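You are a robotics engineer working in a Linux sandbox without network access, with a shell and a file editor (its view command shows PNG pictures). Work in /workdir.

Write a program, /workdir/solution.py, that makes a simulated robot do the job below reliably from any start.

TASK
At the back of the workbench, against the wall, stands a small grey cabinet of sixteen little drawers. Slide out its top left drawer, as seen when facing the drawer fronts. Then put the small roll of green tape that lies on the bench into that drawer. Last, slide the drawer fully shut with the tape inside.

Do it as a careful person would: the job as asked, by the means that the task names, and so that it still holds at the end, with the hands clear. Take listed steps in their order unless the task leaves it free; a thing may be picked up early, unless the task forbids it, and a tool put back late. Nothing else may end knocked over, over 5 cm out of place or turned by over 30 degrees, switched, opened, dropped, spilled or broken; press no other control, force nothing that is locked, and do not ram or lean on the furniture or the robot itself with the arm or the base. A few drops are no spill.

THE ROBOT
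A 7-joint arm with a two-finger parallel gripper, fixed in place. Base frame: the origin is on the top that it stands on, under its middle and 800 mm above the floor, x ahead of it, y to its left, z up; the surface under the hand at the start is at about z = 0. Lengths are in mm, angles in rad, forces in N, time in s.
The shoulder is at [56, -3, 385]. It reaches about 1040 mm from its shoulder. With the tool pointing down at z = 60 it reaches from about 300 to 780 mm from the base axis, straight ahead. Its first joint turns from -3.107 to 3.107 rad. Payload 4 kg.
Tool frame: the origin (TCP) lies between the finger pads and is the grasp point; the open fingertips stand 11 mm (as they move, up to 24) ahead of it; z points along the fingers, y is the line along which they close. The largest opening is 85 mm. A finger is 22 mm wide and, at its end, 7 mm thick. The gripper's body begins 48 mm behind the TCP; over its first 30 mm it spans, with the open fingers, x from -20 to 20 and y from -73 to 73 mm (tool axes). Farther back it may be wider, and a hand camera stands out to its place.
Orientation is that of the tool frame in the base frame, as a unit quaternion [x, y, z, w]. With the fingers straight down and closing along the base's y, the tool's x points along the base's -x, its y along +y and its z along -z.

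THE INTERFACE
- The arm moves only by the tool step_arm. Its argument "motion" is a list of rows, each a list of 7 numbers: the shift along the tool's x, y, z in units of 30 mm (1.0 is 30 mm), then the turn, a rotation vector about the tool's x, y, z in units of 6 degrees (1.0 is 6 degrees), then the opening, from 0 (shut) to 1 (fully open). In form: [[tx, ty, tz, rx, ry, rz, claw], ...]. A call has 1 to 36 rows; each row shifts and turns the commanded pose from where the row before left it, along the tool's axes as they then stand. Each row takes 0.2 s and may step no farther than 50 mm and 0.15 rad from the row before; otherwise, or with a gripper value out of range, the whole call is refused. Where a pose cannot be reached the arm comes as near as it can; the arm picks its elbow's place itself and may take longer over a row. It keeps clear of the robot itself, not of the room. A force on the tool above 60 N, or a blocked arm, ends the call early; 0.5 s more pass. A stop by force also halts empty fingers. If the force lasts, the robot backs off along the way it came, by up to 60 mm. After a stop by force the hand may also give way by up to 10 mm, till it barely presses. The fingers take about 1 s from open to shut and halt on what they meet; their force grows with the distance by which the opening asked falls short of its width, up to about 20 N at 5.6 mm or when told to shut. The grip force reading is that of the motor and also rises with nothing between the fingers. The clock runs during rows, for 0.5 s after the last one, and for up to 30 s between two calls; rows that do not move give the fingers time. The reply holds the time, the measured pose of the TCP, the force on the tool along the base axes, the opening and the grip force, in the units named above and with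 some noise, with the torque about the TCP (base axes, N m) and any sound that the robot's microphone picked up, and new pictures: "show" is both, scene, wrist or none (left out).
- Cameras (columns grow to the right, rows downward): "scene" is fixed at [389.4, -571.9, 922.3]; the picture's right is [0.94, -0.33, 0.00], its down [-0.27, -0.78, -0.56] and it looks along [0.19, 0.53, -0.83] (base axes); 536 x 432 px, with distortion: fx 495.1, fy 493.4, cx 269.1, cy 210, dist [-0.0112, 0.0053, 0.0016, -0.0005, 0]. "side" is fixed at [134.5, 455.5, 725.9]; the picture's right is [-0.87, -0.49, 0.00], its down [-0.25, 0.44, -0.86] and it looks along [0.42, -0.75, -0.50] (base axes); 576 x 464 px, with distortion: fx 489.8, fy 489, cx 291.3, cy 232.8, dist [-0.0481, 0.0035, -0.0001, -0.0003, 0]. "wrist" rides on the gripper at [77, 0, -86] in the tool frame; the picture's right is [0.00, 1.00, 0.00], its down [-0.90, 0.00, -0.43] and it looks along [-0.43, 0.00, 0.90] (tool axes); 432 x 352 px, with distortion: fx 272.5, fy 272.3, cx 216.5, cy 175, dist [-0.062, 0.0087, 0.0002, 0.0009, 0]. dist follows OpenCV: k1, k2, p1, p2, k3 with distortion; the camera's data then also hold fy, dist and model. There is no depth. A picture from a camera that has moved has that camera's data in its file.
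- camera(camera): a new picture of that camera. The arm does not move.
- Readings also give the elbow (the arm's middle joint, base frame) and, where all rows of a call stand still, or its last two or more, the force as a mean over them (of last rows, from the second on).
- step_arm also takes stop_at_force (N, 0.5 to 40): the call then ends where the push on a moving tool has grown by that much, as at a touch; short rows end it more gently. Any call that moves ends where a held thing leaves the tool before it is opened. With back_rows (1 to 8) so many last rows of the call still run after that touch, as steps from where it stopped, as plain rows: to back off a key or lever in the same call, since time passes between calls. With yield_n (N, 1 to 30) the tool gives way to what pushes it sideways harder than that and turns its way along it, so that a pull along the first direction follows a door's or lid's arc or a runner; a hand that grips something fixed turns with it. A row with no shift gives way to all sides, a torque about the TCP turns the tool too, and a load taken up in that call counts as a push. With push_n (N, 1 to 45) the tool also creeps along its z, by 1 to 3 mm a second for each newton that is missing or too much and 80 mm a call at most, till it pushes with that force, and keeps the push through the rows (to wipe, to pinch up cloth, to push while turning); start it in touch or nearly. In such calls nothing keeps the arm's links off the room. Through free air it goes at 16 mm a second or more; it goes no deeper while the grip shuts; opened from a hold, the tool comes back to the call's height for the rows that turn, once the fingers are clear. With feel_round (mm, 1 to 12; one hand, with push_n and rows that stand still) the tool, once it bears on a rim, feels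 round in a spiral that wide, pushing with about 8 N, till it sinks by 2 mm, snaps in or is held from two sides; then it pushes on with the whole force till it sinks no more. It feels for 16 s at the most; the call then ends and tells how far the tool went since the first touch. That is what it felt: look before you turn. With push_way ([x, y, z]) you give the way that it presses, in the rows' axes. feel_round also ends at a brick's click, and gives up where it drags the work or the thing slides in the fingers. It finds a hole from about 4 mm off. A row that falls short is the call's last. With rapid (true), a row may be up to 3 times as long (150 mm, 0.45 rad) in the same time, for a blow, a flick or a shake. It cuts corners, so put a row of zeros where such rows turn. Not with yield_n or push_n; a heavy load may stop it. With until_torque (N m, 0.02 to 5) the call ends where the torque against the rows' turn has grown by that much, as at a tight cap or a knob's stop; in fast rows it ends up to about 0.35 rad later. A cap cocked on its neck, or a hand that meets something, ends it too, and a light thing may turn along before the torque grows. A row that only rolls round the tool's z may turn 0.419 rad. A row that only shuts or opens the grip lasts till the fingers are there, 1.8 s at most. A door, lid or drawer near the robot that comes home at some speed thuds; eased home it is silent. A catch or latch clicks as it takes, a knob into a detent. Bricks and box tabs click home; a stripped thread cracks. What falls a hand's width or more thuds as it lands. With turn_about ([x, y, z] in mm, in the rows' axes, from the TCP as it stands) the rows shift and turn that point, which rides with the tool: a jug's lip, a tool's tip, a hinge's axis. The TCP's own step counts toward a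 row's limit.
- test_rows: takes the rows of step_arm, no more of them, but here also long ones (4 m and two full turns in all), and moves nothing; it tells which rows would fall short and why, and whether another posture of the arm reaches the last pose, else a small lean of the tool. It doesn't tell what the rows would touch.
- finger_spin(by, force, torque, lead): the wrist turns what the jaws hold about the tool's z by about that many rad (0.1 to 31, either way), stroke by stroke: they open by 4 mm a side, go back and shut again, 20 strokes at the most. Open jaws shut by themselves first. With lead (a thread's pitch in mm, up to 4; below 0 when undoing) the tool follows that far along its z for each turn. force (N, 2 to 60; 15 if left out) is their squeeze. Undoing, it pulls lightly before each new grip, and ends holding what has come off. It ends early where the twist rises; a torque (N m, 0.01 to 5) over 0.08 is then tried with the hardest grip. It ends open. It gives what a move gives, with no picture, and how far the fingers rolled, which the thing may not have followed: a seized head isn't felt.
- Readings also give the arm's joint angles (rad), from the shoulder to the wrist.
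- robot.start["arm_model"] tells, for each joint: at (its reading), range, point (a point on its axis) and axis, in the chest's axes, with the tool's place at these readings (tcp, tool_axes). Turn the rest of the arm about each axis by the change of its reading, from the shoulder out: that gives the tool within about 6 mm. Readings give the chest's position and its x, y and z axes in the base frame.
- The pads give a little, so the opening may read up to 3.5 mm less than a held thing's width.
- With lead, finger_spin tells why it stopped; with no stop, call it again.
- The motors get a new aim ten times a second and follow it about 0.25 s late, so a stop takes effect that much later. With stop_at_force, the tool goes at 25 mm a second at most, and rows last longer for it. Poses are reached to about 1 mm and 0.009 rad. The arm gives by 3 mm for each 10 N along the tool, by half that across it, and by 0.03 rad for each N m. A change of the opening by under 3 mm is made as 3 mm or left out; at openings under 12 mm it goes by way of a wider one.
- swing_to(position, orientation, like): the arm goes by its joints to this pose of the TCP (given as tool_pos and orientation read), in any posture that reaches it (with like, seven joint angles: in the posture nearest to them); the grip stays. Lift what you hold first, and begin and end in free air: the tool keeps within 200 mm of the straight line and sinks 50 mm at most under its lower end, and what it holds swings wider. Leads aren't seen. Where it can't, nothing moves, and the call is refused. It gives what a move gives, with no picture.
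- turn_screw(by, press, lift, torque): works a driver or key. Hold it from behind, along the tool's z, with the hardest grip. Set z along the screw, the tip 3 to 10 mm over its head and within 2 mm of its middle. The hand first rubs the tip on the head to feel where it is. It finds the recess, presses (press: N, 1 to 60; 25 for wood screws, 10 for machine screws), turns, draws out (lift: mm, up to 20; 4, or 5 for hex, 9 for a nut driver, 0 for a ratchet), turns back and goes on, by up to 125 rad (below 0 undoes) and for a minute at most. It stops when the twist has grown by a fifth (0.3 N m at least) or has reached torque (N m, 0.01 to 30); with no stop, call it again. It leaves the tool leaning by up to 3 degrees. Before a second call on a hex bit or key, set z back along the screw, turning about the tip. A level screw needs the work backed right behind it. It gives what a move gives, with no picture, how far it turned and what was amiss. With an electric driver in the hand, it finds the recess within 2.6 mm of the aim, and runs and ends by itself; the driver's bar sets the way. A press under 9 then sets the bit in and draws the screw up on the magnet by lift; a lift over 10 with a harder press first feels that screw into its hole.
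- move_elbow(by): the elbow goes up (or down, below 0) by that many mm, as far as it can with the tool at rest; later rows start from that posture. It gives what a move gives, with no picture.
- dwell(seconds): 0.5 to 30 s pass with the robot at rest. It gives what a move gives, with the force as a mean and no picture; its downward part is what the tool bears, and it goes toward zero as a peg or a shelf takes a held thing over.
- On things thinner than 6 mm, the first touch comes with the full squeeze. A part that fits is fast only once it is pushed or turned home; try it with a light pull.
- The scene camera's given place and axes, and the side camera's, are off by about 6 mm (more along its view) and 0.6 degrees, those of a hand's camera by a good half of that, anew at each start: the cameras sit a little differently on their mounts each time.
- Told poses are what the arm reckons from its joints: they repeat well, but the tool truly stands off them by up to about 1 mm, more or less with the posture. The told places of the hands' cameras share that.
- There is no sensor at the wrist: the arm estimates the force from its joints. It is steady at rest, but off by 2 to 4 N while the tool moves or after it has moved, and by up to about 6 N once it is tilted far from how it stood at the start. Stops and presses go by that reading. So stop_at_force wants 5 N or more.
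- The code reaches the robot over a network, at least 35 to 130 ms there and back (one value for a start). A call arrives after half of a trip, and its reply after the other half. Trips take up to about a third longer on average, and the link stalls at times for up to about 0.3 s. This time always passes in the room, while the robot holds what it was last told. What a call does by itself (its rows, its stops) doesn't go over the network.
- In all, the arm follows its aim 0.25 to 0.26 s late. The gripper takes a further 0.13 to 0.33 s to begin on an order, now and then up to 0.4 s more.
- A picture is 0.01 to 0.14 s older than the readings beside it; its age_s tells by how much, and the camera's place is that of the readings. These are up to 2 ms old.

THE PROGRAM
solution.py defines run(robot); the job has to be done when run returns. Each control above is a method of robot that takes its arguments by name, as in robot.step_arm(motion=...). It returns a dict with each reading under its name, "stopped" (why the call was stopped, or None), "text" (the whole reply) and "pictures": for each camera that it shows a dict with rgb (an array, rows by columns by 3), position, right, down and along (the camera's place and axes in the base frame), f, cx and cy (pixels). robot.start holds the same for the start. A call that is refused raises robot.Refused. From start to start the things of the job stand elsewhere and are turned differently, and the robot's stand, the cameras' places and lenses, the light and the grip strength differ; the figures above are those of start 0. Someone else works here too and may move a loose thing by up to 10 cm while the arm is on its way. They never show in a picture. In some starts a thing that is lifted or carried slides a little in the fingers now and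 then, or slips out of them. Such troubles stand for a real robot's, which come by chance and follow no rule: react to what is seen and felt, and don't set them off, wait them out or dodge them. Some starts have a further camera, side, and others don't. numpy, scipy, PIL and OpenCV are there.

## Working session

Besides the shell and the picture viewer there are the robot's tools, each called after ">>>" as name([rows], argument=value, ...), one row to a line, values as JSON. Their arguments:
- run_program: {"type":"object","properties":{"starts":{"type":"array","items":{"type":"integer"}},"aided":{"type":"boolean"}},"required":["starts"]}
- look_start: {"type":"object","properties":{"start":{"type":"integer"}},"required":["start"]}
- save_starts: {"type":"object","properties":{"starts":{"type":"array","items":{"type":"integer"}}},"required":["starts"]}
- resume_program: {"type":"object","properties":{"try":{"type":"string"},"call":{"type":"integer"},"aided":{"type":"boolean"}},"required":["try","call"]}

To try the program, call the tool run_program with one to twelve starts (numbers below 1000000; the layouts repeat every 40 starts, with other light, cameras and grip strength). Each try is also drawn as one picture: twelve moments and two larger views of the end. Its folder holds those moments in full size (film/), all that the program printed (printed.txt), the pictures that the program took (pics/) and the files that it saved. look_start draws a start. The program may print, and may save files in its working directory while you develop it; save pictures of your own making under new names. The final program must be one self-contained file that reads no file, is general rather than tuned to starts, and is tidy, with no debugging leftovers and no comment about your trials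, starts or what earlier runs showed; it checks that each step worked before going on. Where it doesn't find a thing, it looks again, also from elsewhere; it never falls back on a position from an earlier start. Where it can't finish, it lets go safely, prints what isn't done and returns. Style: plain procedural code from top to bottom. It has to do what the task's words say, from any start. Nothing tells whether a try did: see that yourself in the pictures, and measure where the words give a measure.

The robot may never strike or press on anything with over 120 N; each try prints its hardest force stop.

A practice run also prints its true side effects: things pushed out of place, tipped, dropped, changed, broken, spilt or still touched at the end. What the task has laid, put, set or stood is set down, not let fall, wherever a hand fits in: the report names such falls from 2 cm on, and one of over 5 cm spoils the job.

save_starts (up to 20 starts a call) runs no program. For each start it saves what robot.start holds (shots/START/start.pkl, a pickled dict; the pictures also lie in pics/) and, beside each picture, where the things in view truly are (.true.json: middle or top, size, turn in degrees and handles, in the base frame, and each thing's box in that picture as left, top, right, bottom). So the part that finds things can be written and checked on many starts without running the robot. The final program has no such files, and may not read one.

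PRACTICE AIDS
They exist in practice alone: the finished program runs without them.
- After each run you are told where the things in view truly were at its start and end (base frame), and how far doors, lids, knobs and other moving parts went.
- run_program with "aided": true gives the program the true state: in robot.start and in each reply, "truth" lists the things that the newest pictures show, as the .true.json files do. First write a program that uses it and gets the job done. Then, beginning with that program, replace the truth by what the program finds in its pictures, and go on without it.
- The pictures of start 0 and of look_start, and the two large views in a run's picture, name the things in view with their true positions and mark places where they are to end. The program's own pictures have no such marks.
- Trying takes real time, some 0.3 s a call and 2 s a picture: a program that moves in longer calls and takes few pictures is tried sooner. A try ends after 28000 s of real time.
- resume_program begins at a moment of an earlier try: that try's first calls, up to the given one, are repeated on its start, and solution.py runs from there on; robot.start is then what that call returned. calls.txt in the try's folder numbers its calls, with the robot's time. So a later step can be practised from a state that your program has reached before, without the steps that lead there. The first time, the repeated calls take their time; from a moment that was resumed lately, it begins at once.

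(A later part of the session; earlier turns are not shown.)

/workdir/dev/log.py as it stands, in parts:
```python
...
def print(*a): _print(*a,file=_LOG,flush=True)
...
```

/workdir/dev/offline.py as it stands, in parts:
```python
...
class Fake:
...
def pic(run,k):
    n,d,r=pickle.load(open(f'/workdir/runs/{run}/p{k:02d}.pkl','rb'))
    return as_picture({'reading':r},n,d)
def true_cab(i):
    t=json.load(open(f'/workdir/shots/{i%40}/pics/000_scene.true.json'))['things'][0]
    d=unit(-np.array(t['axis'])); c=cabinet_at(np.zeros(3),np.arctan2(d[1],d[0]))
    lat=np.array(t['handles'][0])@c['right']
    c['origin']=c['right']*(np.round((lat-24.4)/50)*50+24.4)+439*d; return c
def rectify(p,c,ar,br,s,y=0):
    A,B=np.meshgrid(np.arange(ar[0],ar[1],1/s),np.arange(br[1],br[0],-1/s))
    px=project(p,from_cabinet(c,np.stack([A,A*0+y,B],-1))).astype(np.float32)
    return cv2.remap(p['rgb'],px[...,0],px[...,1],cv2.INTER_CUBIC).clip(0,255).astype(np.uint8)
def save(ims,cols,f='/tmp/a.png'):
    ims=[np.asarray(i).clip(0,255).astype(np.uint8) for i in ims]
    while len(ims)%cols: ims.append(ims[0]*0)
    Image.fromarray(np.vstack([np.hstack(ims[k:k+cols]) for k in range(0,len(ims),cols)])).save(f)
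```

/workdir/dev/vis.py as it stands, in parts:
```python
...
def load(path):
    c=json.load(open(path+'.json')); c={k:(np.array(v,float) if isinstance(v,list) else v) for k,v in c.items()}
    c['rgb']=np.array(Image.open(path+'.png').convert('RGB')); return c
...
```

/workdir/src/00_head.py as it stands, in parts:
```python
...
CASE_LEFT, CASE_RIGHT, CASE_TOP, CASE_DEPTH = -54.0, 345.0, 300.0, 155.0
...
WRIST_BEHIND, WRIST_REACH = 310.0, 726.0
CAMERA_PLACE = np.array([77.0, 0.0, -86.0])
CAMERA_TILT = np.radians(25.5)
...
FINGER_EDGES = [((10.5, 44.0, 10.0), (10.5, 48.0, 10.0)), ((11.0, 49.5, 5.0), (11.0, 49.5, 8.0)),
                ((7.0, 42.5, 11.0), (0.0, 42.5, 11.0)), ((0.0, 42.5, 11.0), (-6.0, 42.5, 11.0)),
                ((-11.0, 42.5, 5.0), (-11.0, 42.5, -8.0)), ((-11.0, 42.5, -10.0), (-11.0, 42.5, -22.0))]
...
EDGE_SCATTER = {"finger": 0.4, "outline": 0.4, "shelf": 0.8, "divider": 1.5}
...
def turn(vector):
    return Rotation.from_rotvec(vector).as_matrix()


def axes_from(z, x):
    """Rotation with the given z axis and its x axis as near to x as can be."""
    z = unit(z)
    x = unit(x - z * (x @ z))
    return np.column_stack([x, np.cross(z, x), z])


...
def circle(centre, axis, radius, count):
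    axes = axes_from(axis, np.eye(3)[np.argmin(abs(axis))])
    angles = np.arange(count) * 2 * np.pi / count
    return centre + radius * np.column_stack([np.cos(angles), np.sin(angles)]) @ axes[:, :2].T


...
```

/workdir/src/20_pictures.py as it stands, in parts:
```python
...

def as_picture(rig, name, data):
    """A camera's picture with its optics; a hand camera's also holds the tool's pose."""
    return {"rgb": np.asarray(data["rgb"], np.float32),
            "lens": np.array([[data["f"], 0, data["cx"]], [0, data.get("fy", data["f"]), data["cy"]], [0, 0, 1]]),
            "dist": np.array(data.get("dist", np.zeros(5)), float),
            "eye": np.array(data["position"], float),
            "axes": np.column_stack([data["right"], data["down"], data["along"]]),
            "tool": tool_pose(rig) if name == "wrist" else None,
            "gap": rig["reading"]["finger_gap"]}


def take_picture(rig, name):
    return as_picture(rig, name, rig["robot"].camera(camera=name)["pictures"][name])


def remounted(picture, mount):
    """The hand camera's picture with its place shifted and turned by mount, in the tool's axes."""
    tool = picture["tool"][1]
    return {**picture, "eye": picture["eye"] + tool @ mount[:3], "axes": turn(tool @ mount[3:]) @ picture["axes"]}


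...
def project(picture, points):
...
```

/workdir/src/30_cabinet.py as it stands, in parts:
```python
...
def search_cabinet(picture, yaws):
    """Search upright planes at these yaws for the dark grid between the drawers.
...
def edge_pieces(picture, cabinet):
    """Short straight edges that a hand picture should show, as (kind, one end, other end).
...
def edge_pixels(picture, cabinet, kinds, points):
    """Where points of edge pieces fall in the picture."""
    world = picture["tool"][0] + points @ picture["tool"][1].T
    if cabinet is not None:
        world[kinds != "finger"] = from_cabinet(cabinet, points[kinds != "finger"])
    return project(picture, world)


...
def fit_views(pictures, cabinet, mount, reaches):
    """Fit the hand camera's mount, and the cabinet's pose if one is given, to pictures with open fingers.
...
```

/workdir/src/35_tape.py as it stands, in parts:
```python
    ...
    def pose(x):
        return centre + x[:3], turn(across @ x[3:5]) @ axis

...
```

View /tmp/a.png

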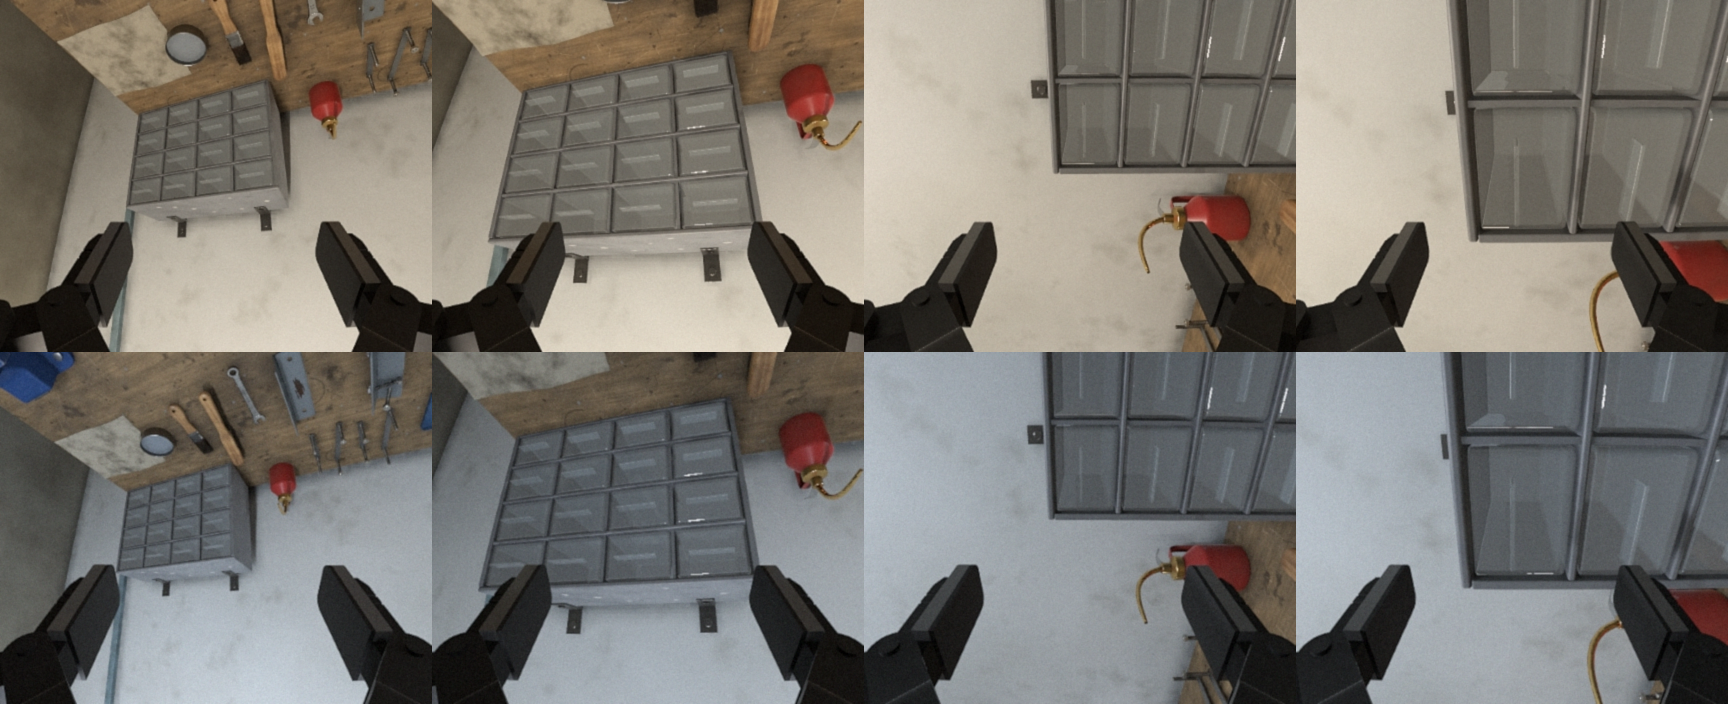

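```bash
cd /workdir && cat > /tmp/v1.py <<'E'
exec(open('/workdir/dev/offline.py').read())
ims=[]
for run in ['005_start1']:
    i=int(run.split('start')[1]); tc=true_cab(i)
    P=[pic(run,k) for k in (1,2,3,4)]
    _,m,sh=fit_views(P[:2],None,np.zeros(6),[20,8,3])
    for k in (0,1,2,3):
        im=rectify(remounted(P[k],m),tc,(-80,370),(-20,320),1.8)
        im=np.clip((im.astype(float)-30)*1.8,0,255).astype(np.uint8)
        for x in [-54,0,48.5,145.5,242.5,345]:
            for z in [0,78,151,224,263,300]:
                cv2.circle(im,(int(round((x+80)*1.8)),int(round((320-z)*1.8))),1,(255,0,0),-1)
        ims.append(im)
save(ims,2)
E
python3 /tmp/v1.py
```

```text
(no output)
```

View /tmp/a.png

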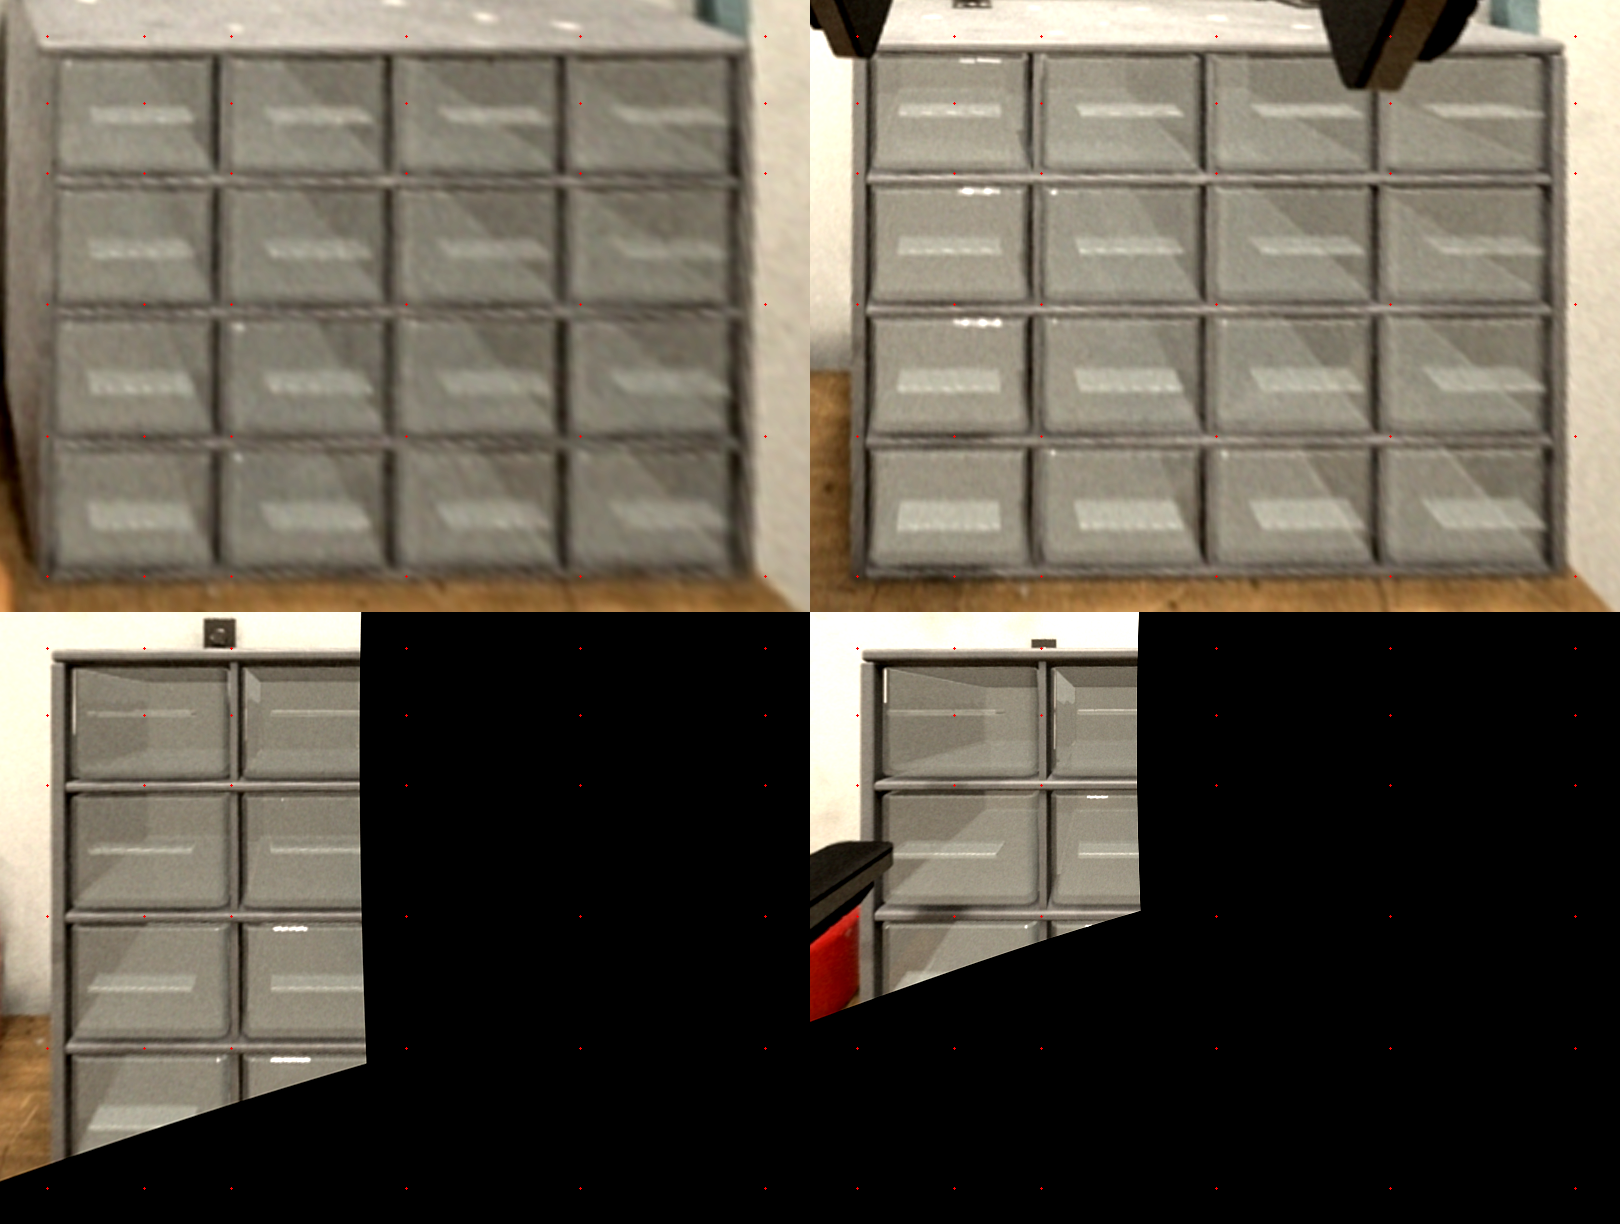

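```bash
cd /workdir && cat > dev/calib.py <<'E'
exec(open('/workdir/dev/offline.py').read())
import scipy.sparse as sp
runs=sys.argv[1:]
D=[]
for run in runs:
    i=int(run.split('start')[1]); tc=true_cab(i)
    P=[pic(run,k) for k in (1,2,3,4)]
    _,m,sh=fit_views(P[:2],None,np.zeros(6),[20,8,3])
    E=[]
    for p in P:
        # fit each picture on its own so the edges are found where they are
        c=tc; mm=m
        if p is P[0] or p is P[1]:
            s,c=search_cabinet(remounted(p,m),[tc['yaw']])
        c,mm,sh=fit_views([p],c,mm,[12,6,3,3])
        e=fit_views.dbg[0][0]; r=fit_views.dbg[1][0]
        E.append(e)
    D.append((run,tc,P,m,E))
pickle.dump(D,open('/tmp/D.pkl','wb'))
E
python3 dev/calib.py 004_start6 004_start8 004_start11 005_start1 005_start4 005_start5 005_start7 005_start9 005_start14 005_start15 005_start18
cat > dev/calib2.py <<'E'
exec(open('/workdir/dev/offline.py').read())
D=pickle.load(open('/tmp/D.pkl','rb'))
def lineid(kind,mid):
    if kind=='finger':
        return ('f',int(np.argmin([np.linalg.norm((np.add(a,b)/2)-mid*[1,np.sign(mid[1]),1]) for a,b in FINGER_EDGES])))
    if kind=='shelf': return ('z',round(mid[2],1))
    if kind=='divider': return ('x',round(mid[0],1))
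    if abs(mid[2])<1e-6 or abs(mid[2]-CASE_TOP)<1e-6: return ('z',round(mid[2],1))
    return ('x',round(mid[0],1))
ids=sorted({lineid(k,m) for d in D for e in d[4] for k,m in zip(e[0],e[1])})
fdir={0:[0,0,1],1:[0,1,0],2:[0,0,1],3:[0,0,1],4:[1,0,0],5:[1,0,0]}
pre=[]
for r,(run,tc,P,m,E) in enumerate(D):
    for v,(p,e) in enumerate(zip(P,E)):
        idx=np.array([ids.index(lineid(k,mm)) for k,mm in zip(e[0],e[1])])
        dirs=np.array([np.multiply(fdir[ids[j][1]],[1,np.sign(mm[1]),1]) if ids[j][0]=='f' else ([1,0,0] if ids[j][0]=='x' else [0,0,1]) for j,mm in zip(idx,e[1])],float)
        pre.append((r,v,p,e,idx,dirs,np.array([EDGE_SCATTER[k] for k in e[0]])))
n=len(ids); R=len(D)
def parts(x):
    out=[]
    for r,v,p,e,idx,dirs,sc in pre:
        pts=e[1]+dirs*x[idx][:,None]+np.outer(e[0]!='finger',[0,x[n],0])
        px=edge_pixels(remounted(p,x[n+1+6*r:n+7+6*r]),D[r][1],e[0],pts)
        out.append(((px-e[2])*e[3]).sum(1))
    return out
spread=np.r_[np.full(n+1,10.),np.tile([4,4,4,.007,.007,.007],R)]
sc=np.concatenate([q[6] for q in pre])
def cost(x,s):
    m=np.concatenate(parts(x))/sc
    return np.r_[m/(1+(m/s)**2)**0.38,x/spread]
x=np.r_[np.zeros(n+1),np.concatenate([d[3] for d in D])]
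for s in (20,5,2):
    x=least_squares(cost,x,args=(s,),x_scale=spread,max_nfev=15).x
res=parts(x)
print('y0',x[n])
for j,k in enumerate(ids):
    s=''
    for v in range(4):
        a=np.concatenate([rr[q[4]==j] for rr,q in zip(res,pre) if q[1]==v])
        s+=' | n%3d med %5.2f mad %4.2f'%(len(a),np.median(a),1.48*np.median(abs(a-np.median(a)))) if len(a) else ' |'+' '*24
    print(k,'%.2f'%x[j],s)
M=x[n+1:].reshape(R,6)
for d,m in zip(D,M): print(d[0],m[:3],np.degrees(m[3:]))
print('mean',M[:,:3].mean(0),np.degrees(M[:,3:]).mean(0),'sd',M[:,:3].std(0),np.degrees(M[:,3:]).std(0))
pickle.dump({d[0]:m for d,m in zip(D,M)},open('/tmp/M.pkl','wb'))
E
time python3 dev/calib2.py
```

```text
y0 0.34864941728497156
('f', 0) -11.67  | n 22 med -0.31 mad 0.51 | n 22 med -0.43 mad 0.96 | n 22 med -0.30 mad 0.91 | n 22 med -0.31 mad 0.79
('f', 1) -4.94  | n 22 med  0.16 mad 0.61 | n 22 med  0.09 mad 0.61 | n 21 med -0.76 mad 0.74 | n 22 med -0.76 mad 0.90
('f', 2) -1.53  | n 22 med -0.44 mad 0.48 | n 22 med -0.57 mad 0.67 | n 22 med  0.64 mad 1.01 | n 22 med  1.03 mad 1.15
('f', 3) -1.41  | n 22 med -0.39 mad 0.31 | n 22 med -0.67 mad 0.57 | n 22 med  0.56 mad 0.99 | n 22 med  0.92 mad 1.06
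('f', 4) -5.52  | n 22 med -0.45 mad 0.58 | n 22 med -0.33 mad 0.38 | n 22 med  0.50 mad 0.79 | n 22 med  0.51 mad 0.39
('f', 5) -5.88  | n 22 med -0.55 mad 0.83 | n 22 med -0.56 mad 0.61 | n 22 med  0.39 mad 0.48 | n 22 med  0.58 mad 0.72
('x', np.float64(-54.0)) -0.83  | n  6 med -1.17 mad 0.65 | n 60 med  0.28 mad 0.58 | n 72 med -0.02 mad 0.79 | n 24 med -2.90 mad 0.83
('x', np.float64(48.5)) -1.02  | n 88 med -1.02 mad 0.36 | n 88 med -1.76 mad 0.60 | n 61 med  2.96 mad 0.81 | n 40 med  0.42 mad 1.31
('x', np.float64(145.5)) -5.01  | n 88 med  0.16 mad 0.26 | n 86 med  0.10 mad 0.48 | n 13 med -0.98 mad 0.43 |                        
('x', np.float64(242.5)) -4.92  | n 86 med  0.15 mad 0.29 | n 71 med -0.11 mad 0.56 |                         |                        
('x', np.float64(345.0)) 0.52  | n 71 med  0.06 mad 0.31 | n 73 med  0.01 mad 0.70 |                         |                        
('z', np.float64(0.0)) -0.86  | n 88 med  0.05 mad 0.34 | n 69 med  0.01 mad 3.29 |                         |                        
('z', np.float64(78.0)) -0.41  | n 88 med -0.22 mad 0.39 | n 71 med  0.99 mad 0.77 | n 28 med -0.38 mad 1.05 |                        
('z', np.float64(151.0)) -0.49  | n 88 med -0.52 mad 0.38 | n 70 med  0.62 mad 0.35 | n 29 med -0.14 mad 0.44 | n 18 med  0.24 mad 12.32
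('z', np.float64(224.0)) -0.44  | n 86 med -0.73 mad 0.49 | n 87 med  0.45 mad 0.61 | n 33 med  0.03 mad 0.48 | n 11 med -0.14 mad 0.30
('z', np.float64(300.0)) -1.53  |                         |                         | n 33 med  0.45 mad 1.36 | n 23 med -0.10 mad 2.01
004_start6 [-10.81  -2.19   2.92] [-0.73  2.01  0.21]
004_start8 [-10.36   0.22   1.1 ] [ 0.69  1.17 -0.18]
004_start11 [-6.73  0.61  0.33] [-0.17  1.29 -0.35]
005_start1 [-6.3  -2.32 -4.2 ] [0.4 1.4 0.2]
005_start4 [-8.75 -0.88 -3.94] [0.35 1.27 0.17]
005_start5 [-10.42   0.65  -1.99] [ 0.05  1.02 -0.05]
005_start7 [-5.79 -4.08 -1.97] [-0.21  1.5  -0.14]
005_start9 [-14.64  -1.18   2.36] [-0.1   1.02 -0.23]
005_start14 [-9.43  2.15 -1.18] [-0.11  1.43  0.11]
005_start15 [-7.05 -2.15 -2.44] [-0.16  1.2   0.19]
005_start18 [-8.02  0.05 -7.36] [-0.12  1.41  0.05]
mean [-8.93 -0.83 -1.49] [-0.01  1.34 -0.  ] sd [2.46 1.69 2.92] [0.36 0.26 0.19]
real	0m9.092s
user	0m12.969s
sys	0m0.080s
```

```bash
cd /workdir && cat > /tmp/v1.py <<'E'
exec(open('/workdir/dev/offline.py').read())
np.set_printoptions(precision=4)
D=pickle.load(open('/tmp/D.pkl','rb'))
ims=[]
for run,tc,P,m,E in [D[3],D[7]]:
    for p in P:
        t,R=p['tool']; print(run,(p['eye']-t)@R,np.degrees(Rotation.from_matrix(R.T@p['axes']).as_euler('zyx')),p['gap'],p['eye'],p['axes'][:,0],p['lens'][0])
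    for k in (0,2):
        p=P[k]; S=4
        im=np.clip(255*(p['rgb']/255)**0.5,0,255).astype(np.uint8)
        im=cv2.resize(im,None,fx=S,fy=S,interpolation=cv2.INTER_CUBIC)
        q=remounted(p,m)
        for kind,a,b in edge_pieces(q,None):
            px=(project(q,q['tool'][0]+np.array([a,b])@q['tool'][1].T)+.5)*S-.5
            cv2.line(im,tuple(px[0].round().astype(int)),tuple(px[1].round().astype(int)),(255,0,0),1)
        ims.append(im[200*S:330*S,40*S:410*S])
save(ims[:3],1)
E
python3 /tmp/v1.py
```

```text
005_start1 [ 76.4903   0.5292 -86.53  ] [ 90.0566 -25.4577   0.0603] 85.1 [ 165.9 -311.4  500.4] [-0.3979  0.9174 -0.002 ] [272.5   0.  216.5]
005_start1 [ 76.2061   0.2171 -86.7239] [ 89.9904 -25.4929  -0.0252] 85.1 [ 405.  -265.1  370.6] [-0.5222  0.8528  0.0021] [272.5   0.  216.5]
005_start1 [ 76.5945  -0.3151 -86.1519] [ 89.9577 -25.4656  -0.0401] 85.1 [ 502.4 -277.6  263.5] [-0.0032  0.0022 -1.    ] [272.5   0.  216.5]
005_start1 [ 76.2236  -0.3066 -86.2216] [ 90.1147 -25.4532   0.0923] 85.1 [ 587.9 -191.3  262.8] [-0.0034  0.0029 -1.    ] [272.5   0.  216.5]
005_start9 [ 77.1162   0.1986 -86.1925] [ 89.8759 -25.4478  -0.0195] 85.3 [378.   89.3 499.6] [-0.9353 -0.3538  0.0035] [272.5   0.  216.5]
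005_start9 [ 77.3925   0.3252 -86.4441] [ 89.8901 -25.3776  -0.0776] 85.3 [371.3 510.9 369.9] [-0.8513 -0.5247 -0.0016] [272.5   0.  216.5]
005_start9 [ 77.6651  -0.6    -86.0895] [ 90.0228 -25.5506  -0.0116] 85.3 [383.9 609.1 263.4] [ 0.     -0.0005 -1.    ] [272.5   0.  216.5]
005_start9 [ 77.0585  -0.1472 -85.836 ] [ 89.9975 -25.5139  -0.0551] 85.3 [298.9 694.2 262.8] [-0.0006 -0.0012 -1.    ] [272.5   0.  216.5]
```

View /tmp/a.png

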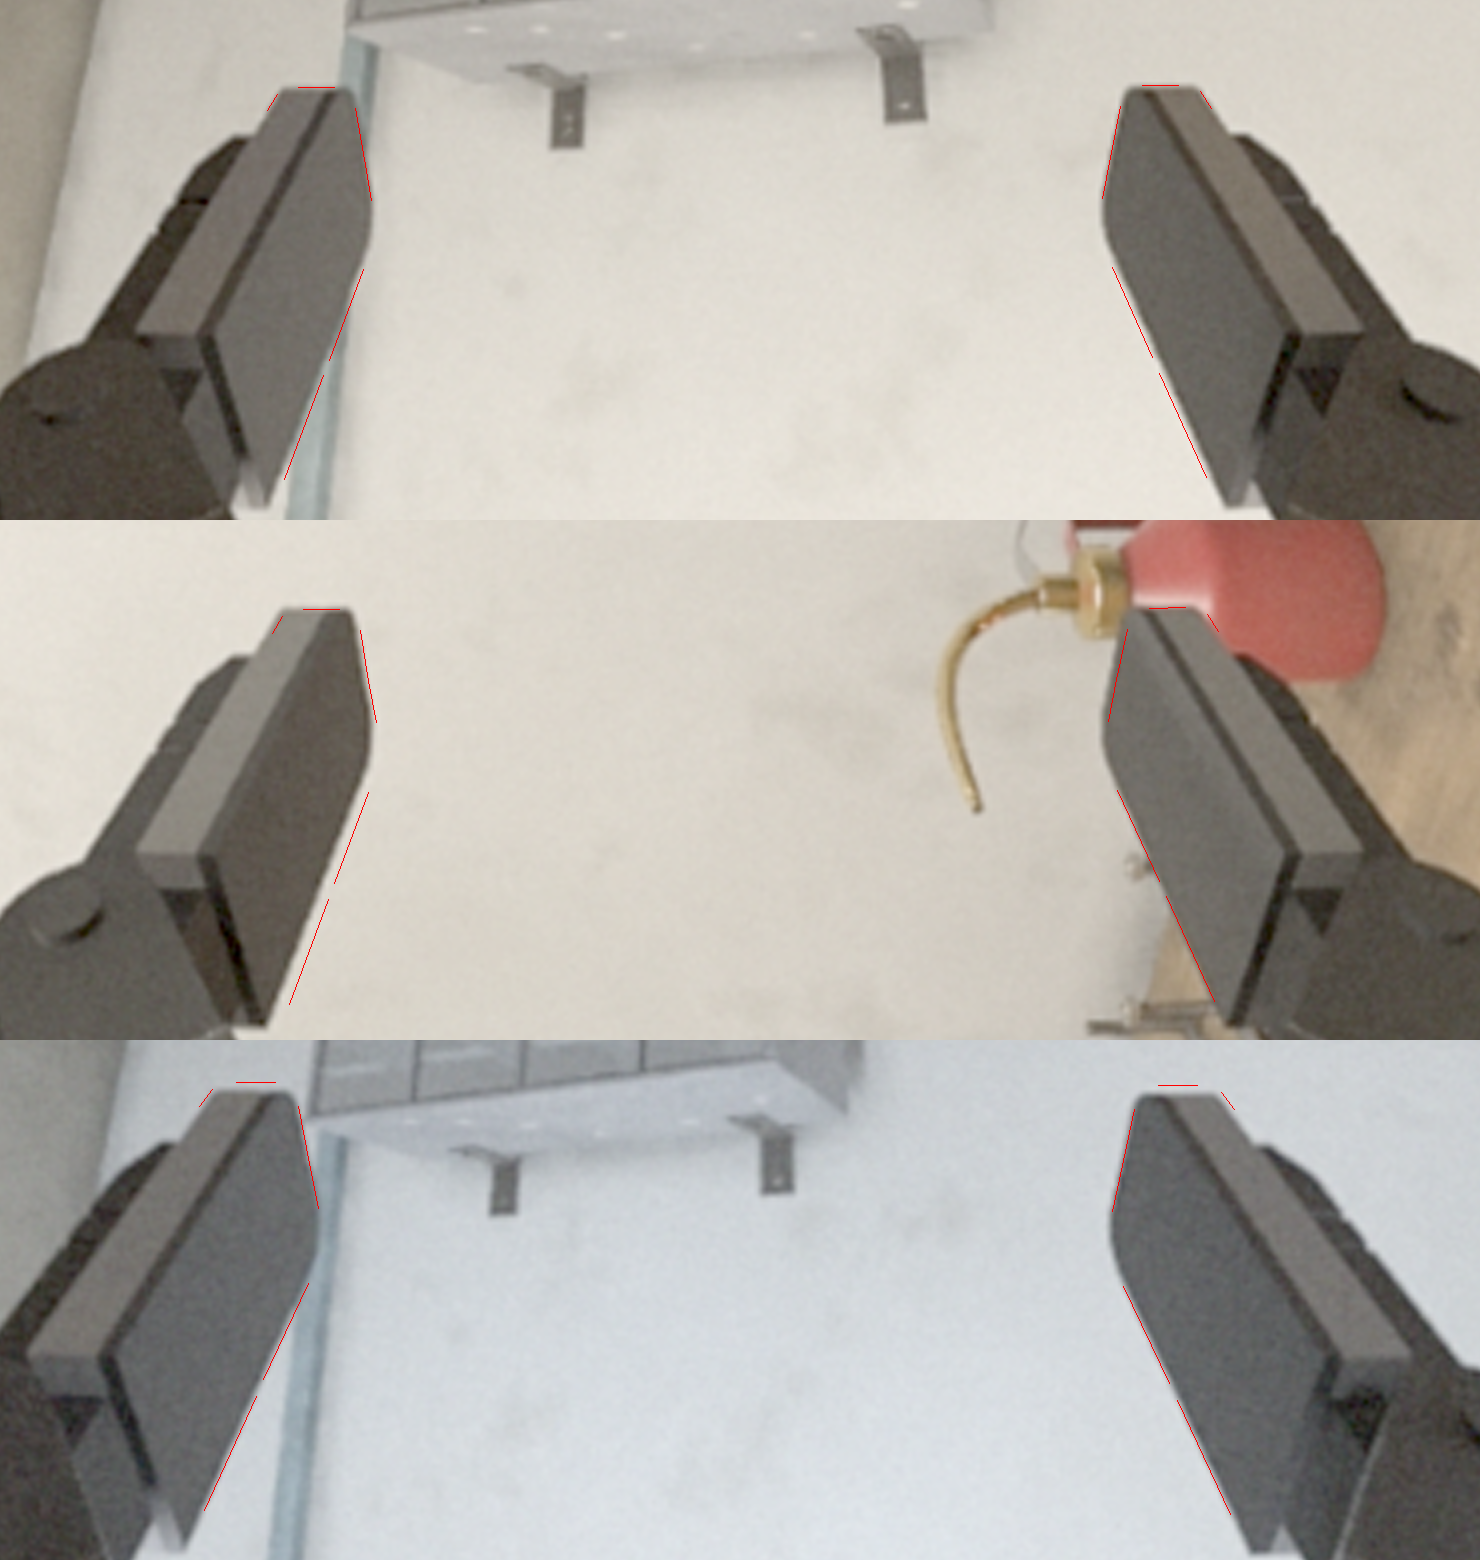

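```bash
cd /workdir && python3 - <<'E'
exec(open('/workdir/dev/offline.py').read())
for i in range(20):
    s=Fake(i).start; p=as_picture({'reading':s},'wrist',s['pictures']['wrist'])
    t,R=p['tool']; print(i,(p['eye']-t)@R,np.degrees(Rotation.from_matrix(R.T@p['axes']).as_euler('zyx')),p['lens'][0],p['dist'],list(s['pictures']))
print(R.T@p['axes'])
E
```

```text
0 [ 76.77  -0.3  -86.75] [ 90.09 -25.57   0.04] [272.5   0.  216.5] [-0.06  0.01  0.    0.    0.  ] ['scene', 'wrist', 'side']
1 [ 77.2    0.15 -86.6 ] [ 90.03 -25.41  -0.02] [272.5   0.  216.5] [-0.06  0.01  0.    0.    0.  ] ['scene', 'wrist', 'side']
2 [ 76.57  -0.05 -86.75] [ 89.9  -25.43  -0.09] [272.5   0.  216.5] [-0.06  0.01  0.    0.    0.  ] ['scene', 'wrist', 'side']
3 [ 76.5    0.55 -86.5 ] [ 90.   -25.47  -0.04] [272.5   0.  216.5] [-0.06  0.01  0.    0.    0.  ] ['scene', 'wrist', 'side']
4 [ 77.1   0.  -86.7] [ 90.02 -25.55  -0.05] [272.5   0.  216.5] [-0.06  0.01  0.    0.    0.  ] ['scene', 'wrist', 'side']
5 [ 77.3   0.  -86.5] [ 89.92 -25.46  -0.1 ] [272.5   0.  216.5] [-0.06  0.01  0.    0.    0.  ] ['scene', 'wrist', 'side']
6 [ 76.7  -0.1 -86.6] [ 90.   -25.6    0.02] [272.5   0.  216.5] [-0.06  0.01  0.    0.    0.  ] ['scene', 'wrist', 'side']
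7 [ 76.7   -0.08 -86.6 ] [ 89.93 -25.49   0.05] [272.5   0.  216.5] [-0.06  0.01  0.    0.    0.  ] ['scene', 'wrist', 'side']
8 [ 76.9    0.17 -86.5 ] [ 89.89 -25.45   0.02] [272.5   0.  216.5] [-0.06  0.01  0.    0.    0.  ] ['scene', 'wrist', 'side']
9 [ 77.7   0.  -86.3] [ 89.91 -25.51  -0.04] [272.5   0.  216.5] [-0.06  0.01  0.    0.    0.  ] ['scene', 'wrist', 'side']
10 [ 76.6   -0.35 -86.5 ] [ 89.95 -25.49  -0.03] [272.5   0.  216.5] [-0.06  0.01  0.    0.    0.  ] ['scene', 'wrist', 'side']
11 [ 76.6   -0.33 -86.52] [ 89.96 -25.48  -0.09] [272.5   0.  216.5] [-0.06  0.01  0.    0.    0.  ] ['scene', 'wrist', 'side']
12 [ 76.6   0.  -87. ] [ 90.   -25.45   0.06] [272.5   0.  216.5] [-0.06  0.01  0.    0.    0.  ] ['scene', 'wrist', 'side']
13 [ 76.5  -0.3 -86.8] [ 89.94 -25.47  -0.01] [272.5   0.  216.5] [-0.06  0.01  0.    0.    0.  ] ['scene', 'wrist', 'side']
14 [ 76.6    0.03 -86.7 ] [ 89.98 -25.52  -0.07] [272.5   0.  216.5] [-0.06  0.01  0.    0.    0.  ] ['scene', 'wrist', 'side']
15 [ 76.9    0.27 -86.6 ] [ 90.03 -25.49   0.11] [272.5   0.  216.5] [-0.06  0.01  0.    0.    0.  ] ['scene', 'wrist', 'side']
16 [ 76.63  -0.4  -86.75] [ 90.08 -25.38   0.14] [272.5   0.  216.5] [-0.06  0.01  0.    0.    0.  ] ['scene', 'wrist', 'side']
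17 [ 76.7   0.2 -87.2] [ 89.9  -25.56   0.  ] [272.5   0.  216.5] [-0.06  0.01  0.    0.    0.  ] ['scene', 'wrist', 'side']
18 [ 76.4  -0.4 -86.4] [ 90.04 -25.47   0.02] [272.5   0.  216.5] [-0.06  0.01  0.    0.    0.  ] ['scene', 'wrist', 'side']
19 [ 76.9  -0.2 -87.1] [ 89.95 -25.47   0.03] [272.5   0.  216.5] [-0.06  0.01  0.    0.    0.  ] ['scene', 'wrist', 'side']
[[ 0.   -0.9  -0.43]
 [ 1.    0.   -0.  ]
 [ 0.   -0.43  0.9 ]]
```

```bash
cd /workdir && python3 - <<'E'
import re
s=open('src/20_pictures.py').read()
old=s[s.index('def as_picture'):s.index('def take_picture')]
new='''def as_picture(rig, name, data):
    """A camera's picture with its optics; a hand camera's also holds the tool's pose."""
    eye, axes = np.array(data["position"], float), np.column_stack([data["right"], data["down"], data["along"]])
    tool_axes = axes_from(axes[:, 2], -axes[:, 1]) @ turn([0, CAMERA_TILT, 0])
    return {"rgb": np.asarray(data["rgb"], np.float32), "eye": eye, "axes": axes,
            "lens": np.array([[data["f"], 0, data["cx"]], [0, data.get("fy", data["f"]), data["cy"]], [0, 0, 1]]),
            "dist": np.array(data.get("dist", np.zeros(5)), float),
            "tool": (eye - tool_axes @ CAMERA_PLACE, tool_axes) if name == "wrist" else None,
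            "gap": rig["reading"]["finger_gap"]}


'''
open('src/20_pictures.py','w').write(s.replace(old,new))
s=open('src/00_head.py').read().replace('[77.0, 0.0, -86.0]','[76.8, 0.0, -86.6]'); open('src/00_head.py','w').write(s)
E
python3 dev/calib.py 004_start6 004_start8 004_start11 005_start1 005_start4 005_start5 005_start7 005_start9 005_start14 005_start15 005_start18
sed -i "s/^D=pickle.load/EDGE_SCATTER['divider']=30\nD=pickle.load/" dev/calib2.py; python3 dev/calib2.py
```

```text
y0 -1.992704418841052
('f', 0) -10.30  | n 22 med -0.06 mad 0.13 | n 22 med -0.08 mad 0.14 | n 22 med -0.01 mad 0.18 | n 22 med -0.11 mad 0.21
('f', 1) -4.31  | n 22 med -0.27 mad 0.50 | n 22 med -0.19 mad 0.33 | n 21 med -0.07 mad 0.38 | n 22 med  0.04 mad 0.45
('f', 2) -1.18  | n 22 med -0.03 mad 0.19 | n 22 med -0.05 mad 0.20 | n 22 med  0.05 mad 0.16 | n 22 med  0.06 mad 0.16
('f', 3) -1.06  | n 22 med -0.05 mad 0.17 | n 22 med -0.06 mad 0.18 | n 22 med  0.02 mad 0.10 | n 22 med  0.09 mad 0.17
('f', 4) -4.78  | n 22 med -0.05 mad 0.21 | n 22 med -0.07 mad 0.14 | n 22 med  0.01 mad 0.21 | n 22 med  0.01 mad 0.19
('f', 5) -5.10  | n 22 med -0.12 mad 0.14 | n 22 med -0.09 mad 0.23 | n 21 med  0.01 mad 0.28 | n 22 med -0.05 mad 0.17
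('x', np.float64(-54.0)) 0.14  | n  6 med -1.41 mad 0.25 | n 60 med -0.05 mad 0.66 | n 66 med  0.18 mad 0.56 | n 25 med -0.96 mad 1.49
('x', np.float64(48.5)) -0.31  | n 88 med -1.68 mad 0.39 | n 88 med -2.55 mad 0.66 | n 61 med  2.74 mad 1.03 | n 43 med  0.95 mad 2.01
('x', np.float64(145.5)) -4.96  | n 88 med -0.33 mad 0.30 | n 86 med -0.55 mad 0.51 | n 13 med -1.73 mad 0.31 |                        
('x', np.float64(242.5)) -4.83  | n 86 med -0.37 mad 0.29 | n 71 med -0.97 mad 0.58 |                         |                        
('x', np.float64(345.0)) -1.89  | n 71 med  0.06 mad 0.22 | n 73 med -0.06 mad 0.56 |                         |                        
('z', np.float64(0.0)) 1.50  | n 88 med  0.02 mad 0.36 | n 71 med -0.17 mad 3.45 |                         |                        
('z', np.float64(78.0)) 1.46  | n 88 med -0.25 mad 0.36 | n 71 med  1.00 mad 0.79 | n 27 med -0.29 mad 1.24 |                        
('z', np.float64(151.0)) 0.77  | n 88 med -0.65 mad 0.38 | n 70 med  0.71 mad 0.46 | n 29 med  0.06 mad 0.73 | n 19 med  7.47 mad 3.25
('z', np.float64(224.0)) 0.17  | n 86 med -0.89 mad 0.51 | n 87 med  0.51 mad 0.72 | n 31 med  0.02 mad 0.67 | n 10 med -0.08 mad 0.95
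('z', np.float64(300.0)) -1.84  |                         |                         | n 34 med  0.20 mad 1.09 | n 24 med  0.37 mad 2.20
004_start6 [-10.07  -2.86   3.47] [-0.73  1.9  -0.12]
004_start8 [-9.99 -0.1   1.62] [ 0.64  1.13 -0.15]
004_start11 [-5.99  0.63  0.74] [-0.21  1.21 -0.21]
005_start1 [-5.6  -2.25 -3.9 ] [0.34 1.33 0.33]
005_start4 [-7.73 -1.62 -3.25] [0.26 1.19 0.22]
005_start5 [-9.69  0.76 -1.48] [0.02 0.94 0.06]
005_start7 [-5.1  -4.44 -1.26] [-0.26  1.44 -0.14]
005_start9 [-13.49  -1.02   3.64] [-0.07  0.86 -0.18]
005_start14 [-8.4   1.84 -1.05] [-0.16  1.32  0.17]
005_start15 [-6.46 -2.32 -2.02] [-0.18  1.13  0.24]
005_start18 [-7.05 -0.54 -7.01] [-0.17  1.32  0.04]
mean [-8.14 -1.08 -0.95] [-0.05  1.25  0.02] sd [2.39 1.75 3.05] [0.34 0.26 0.19]
```

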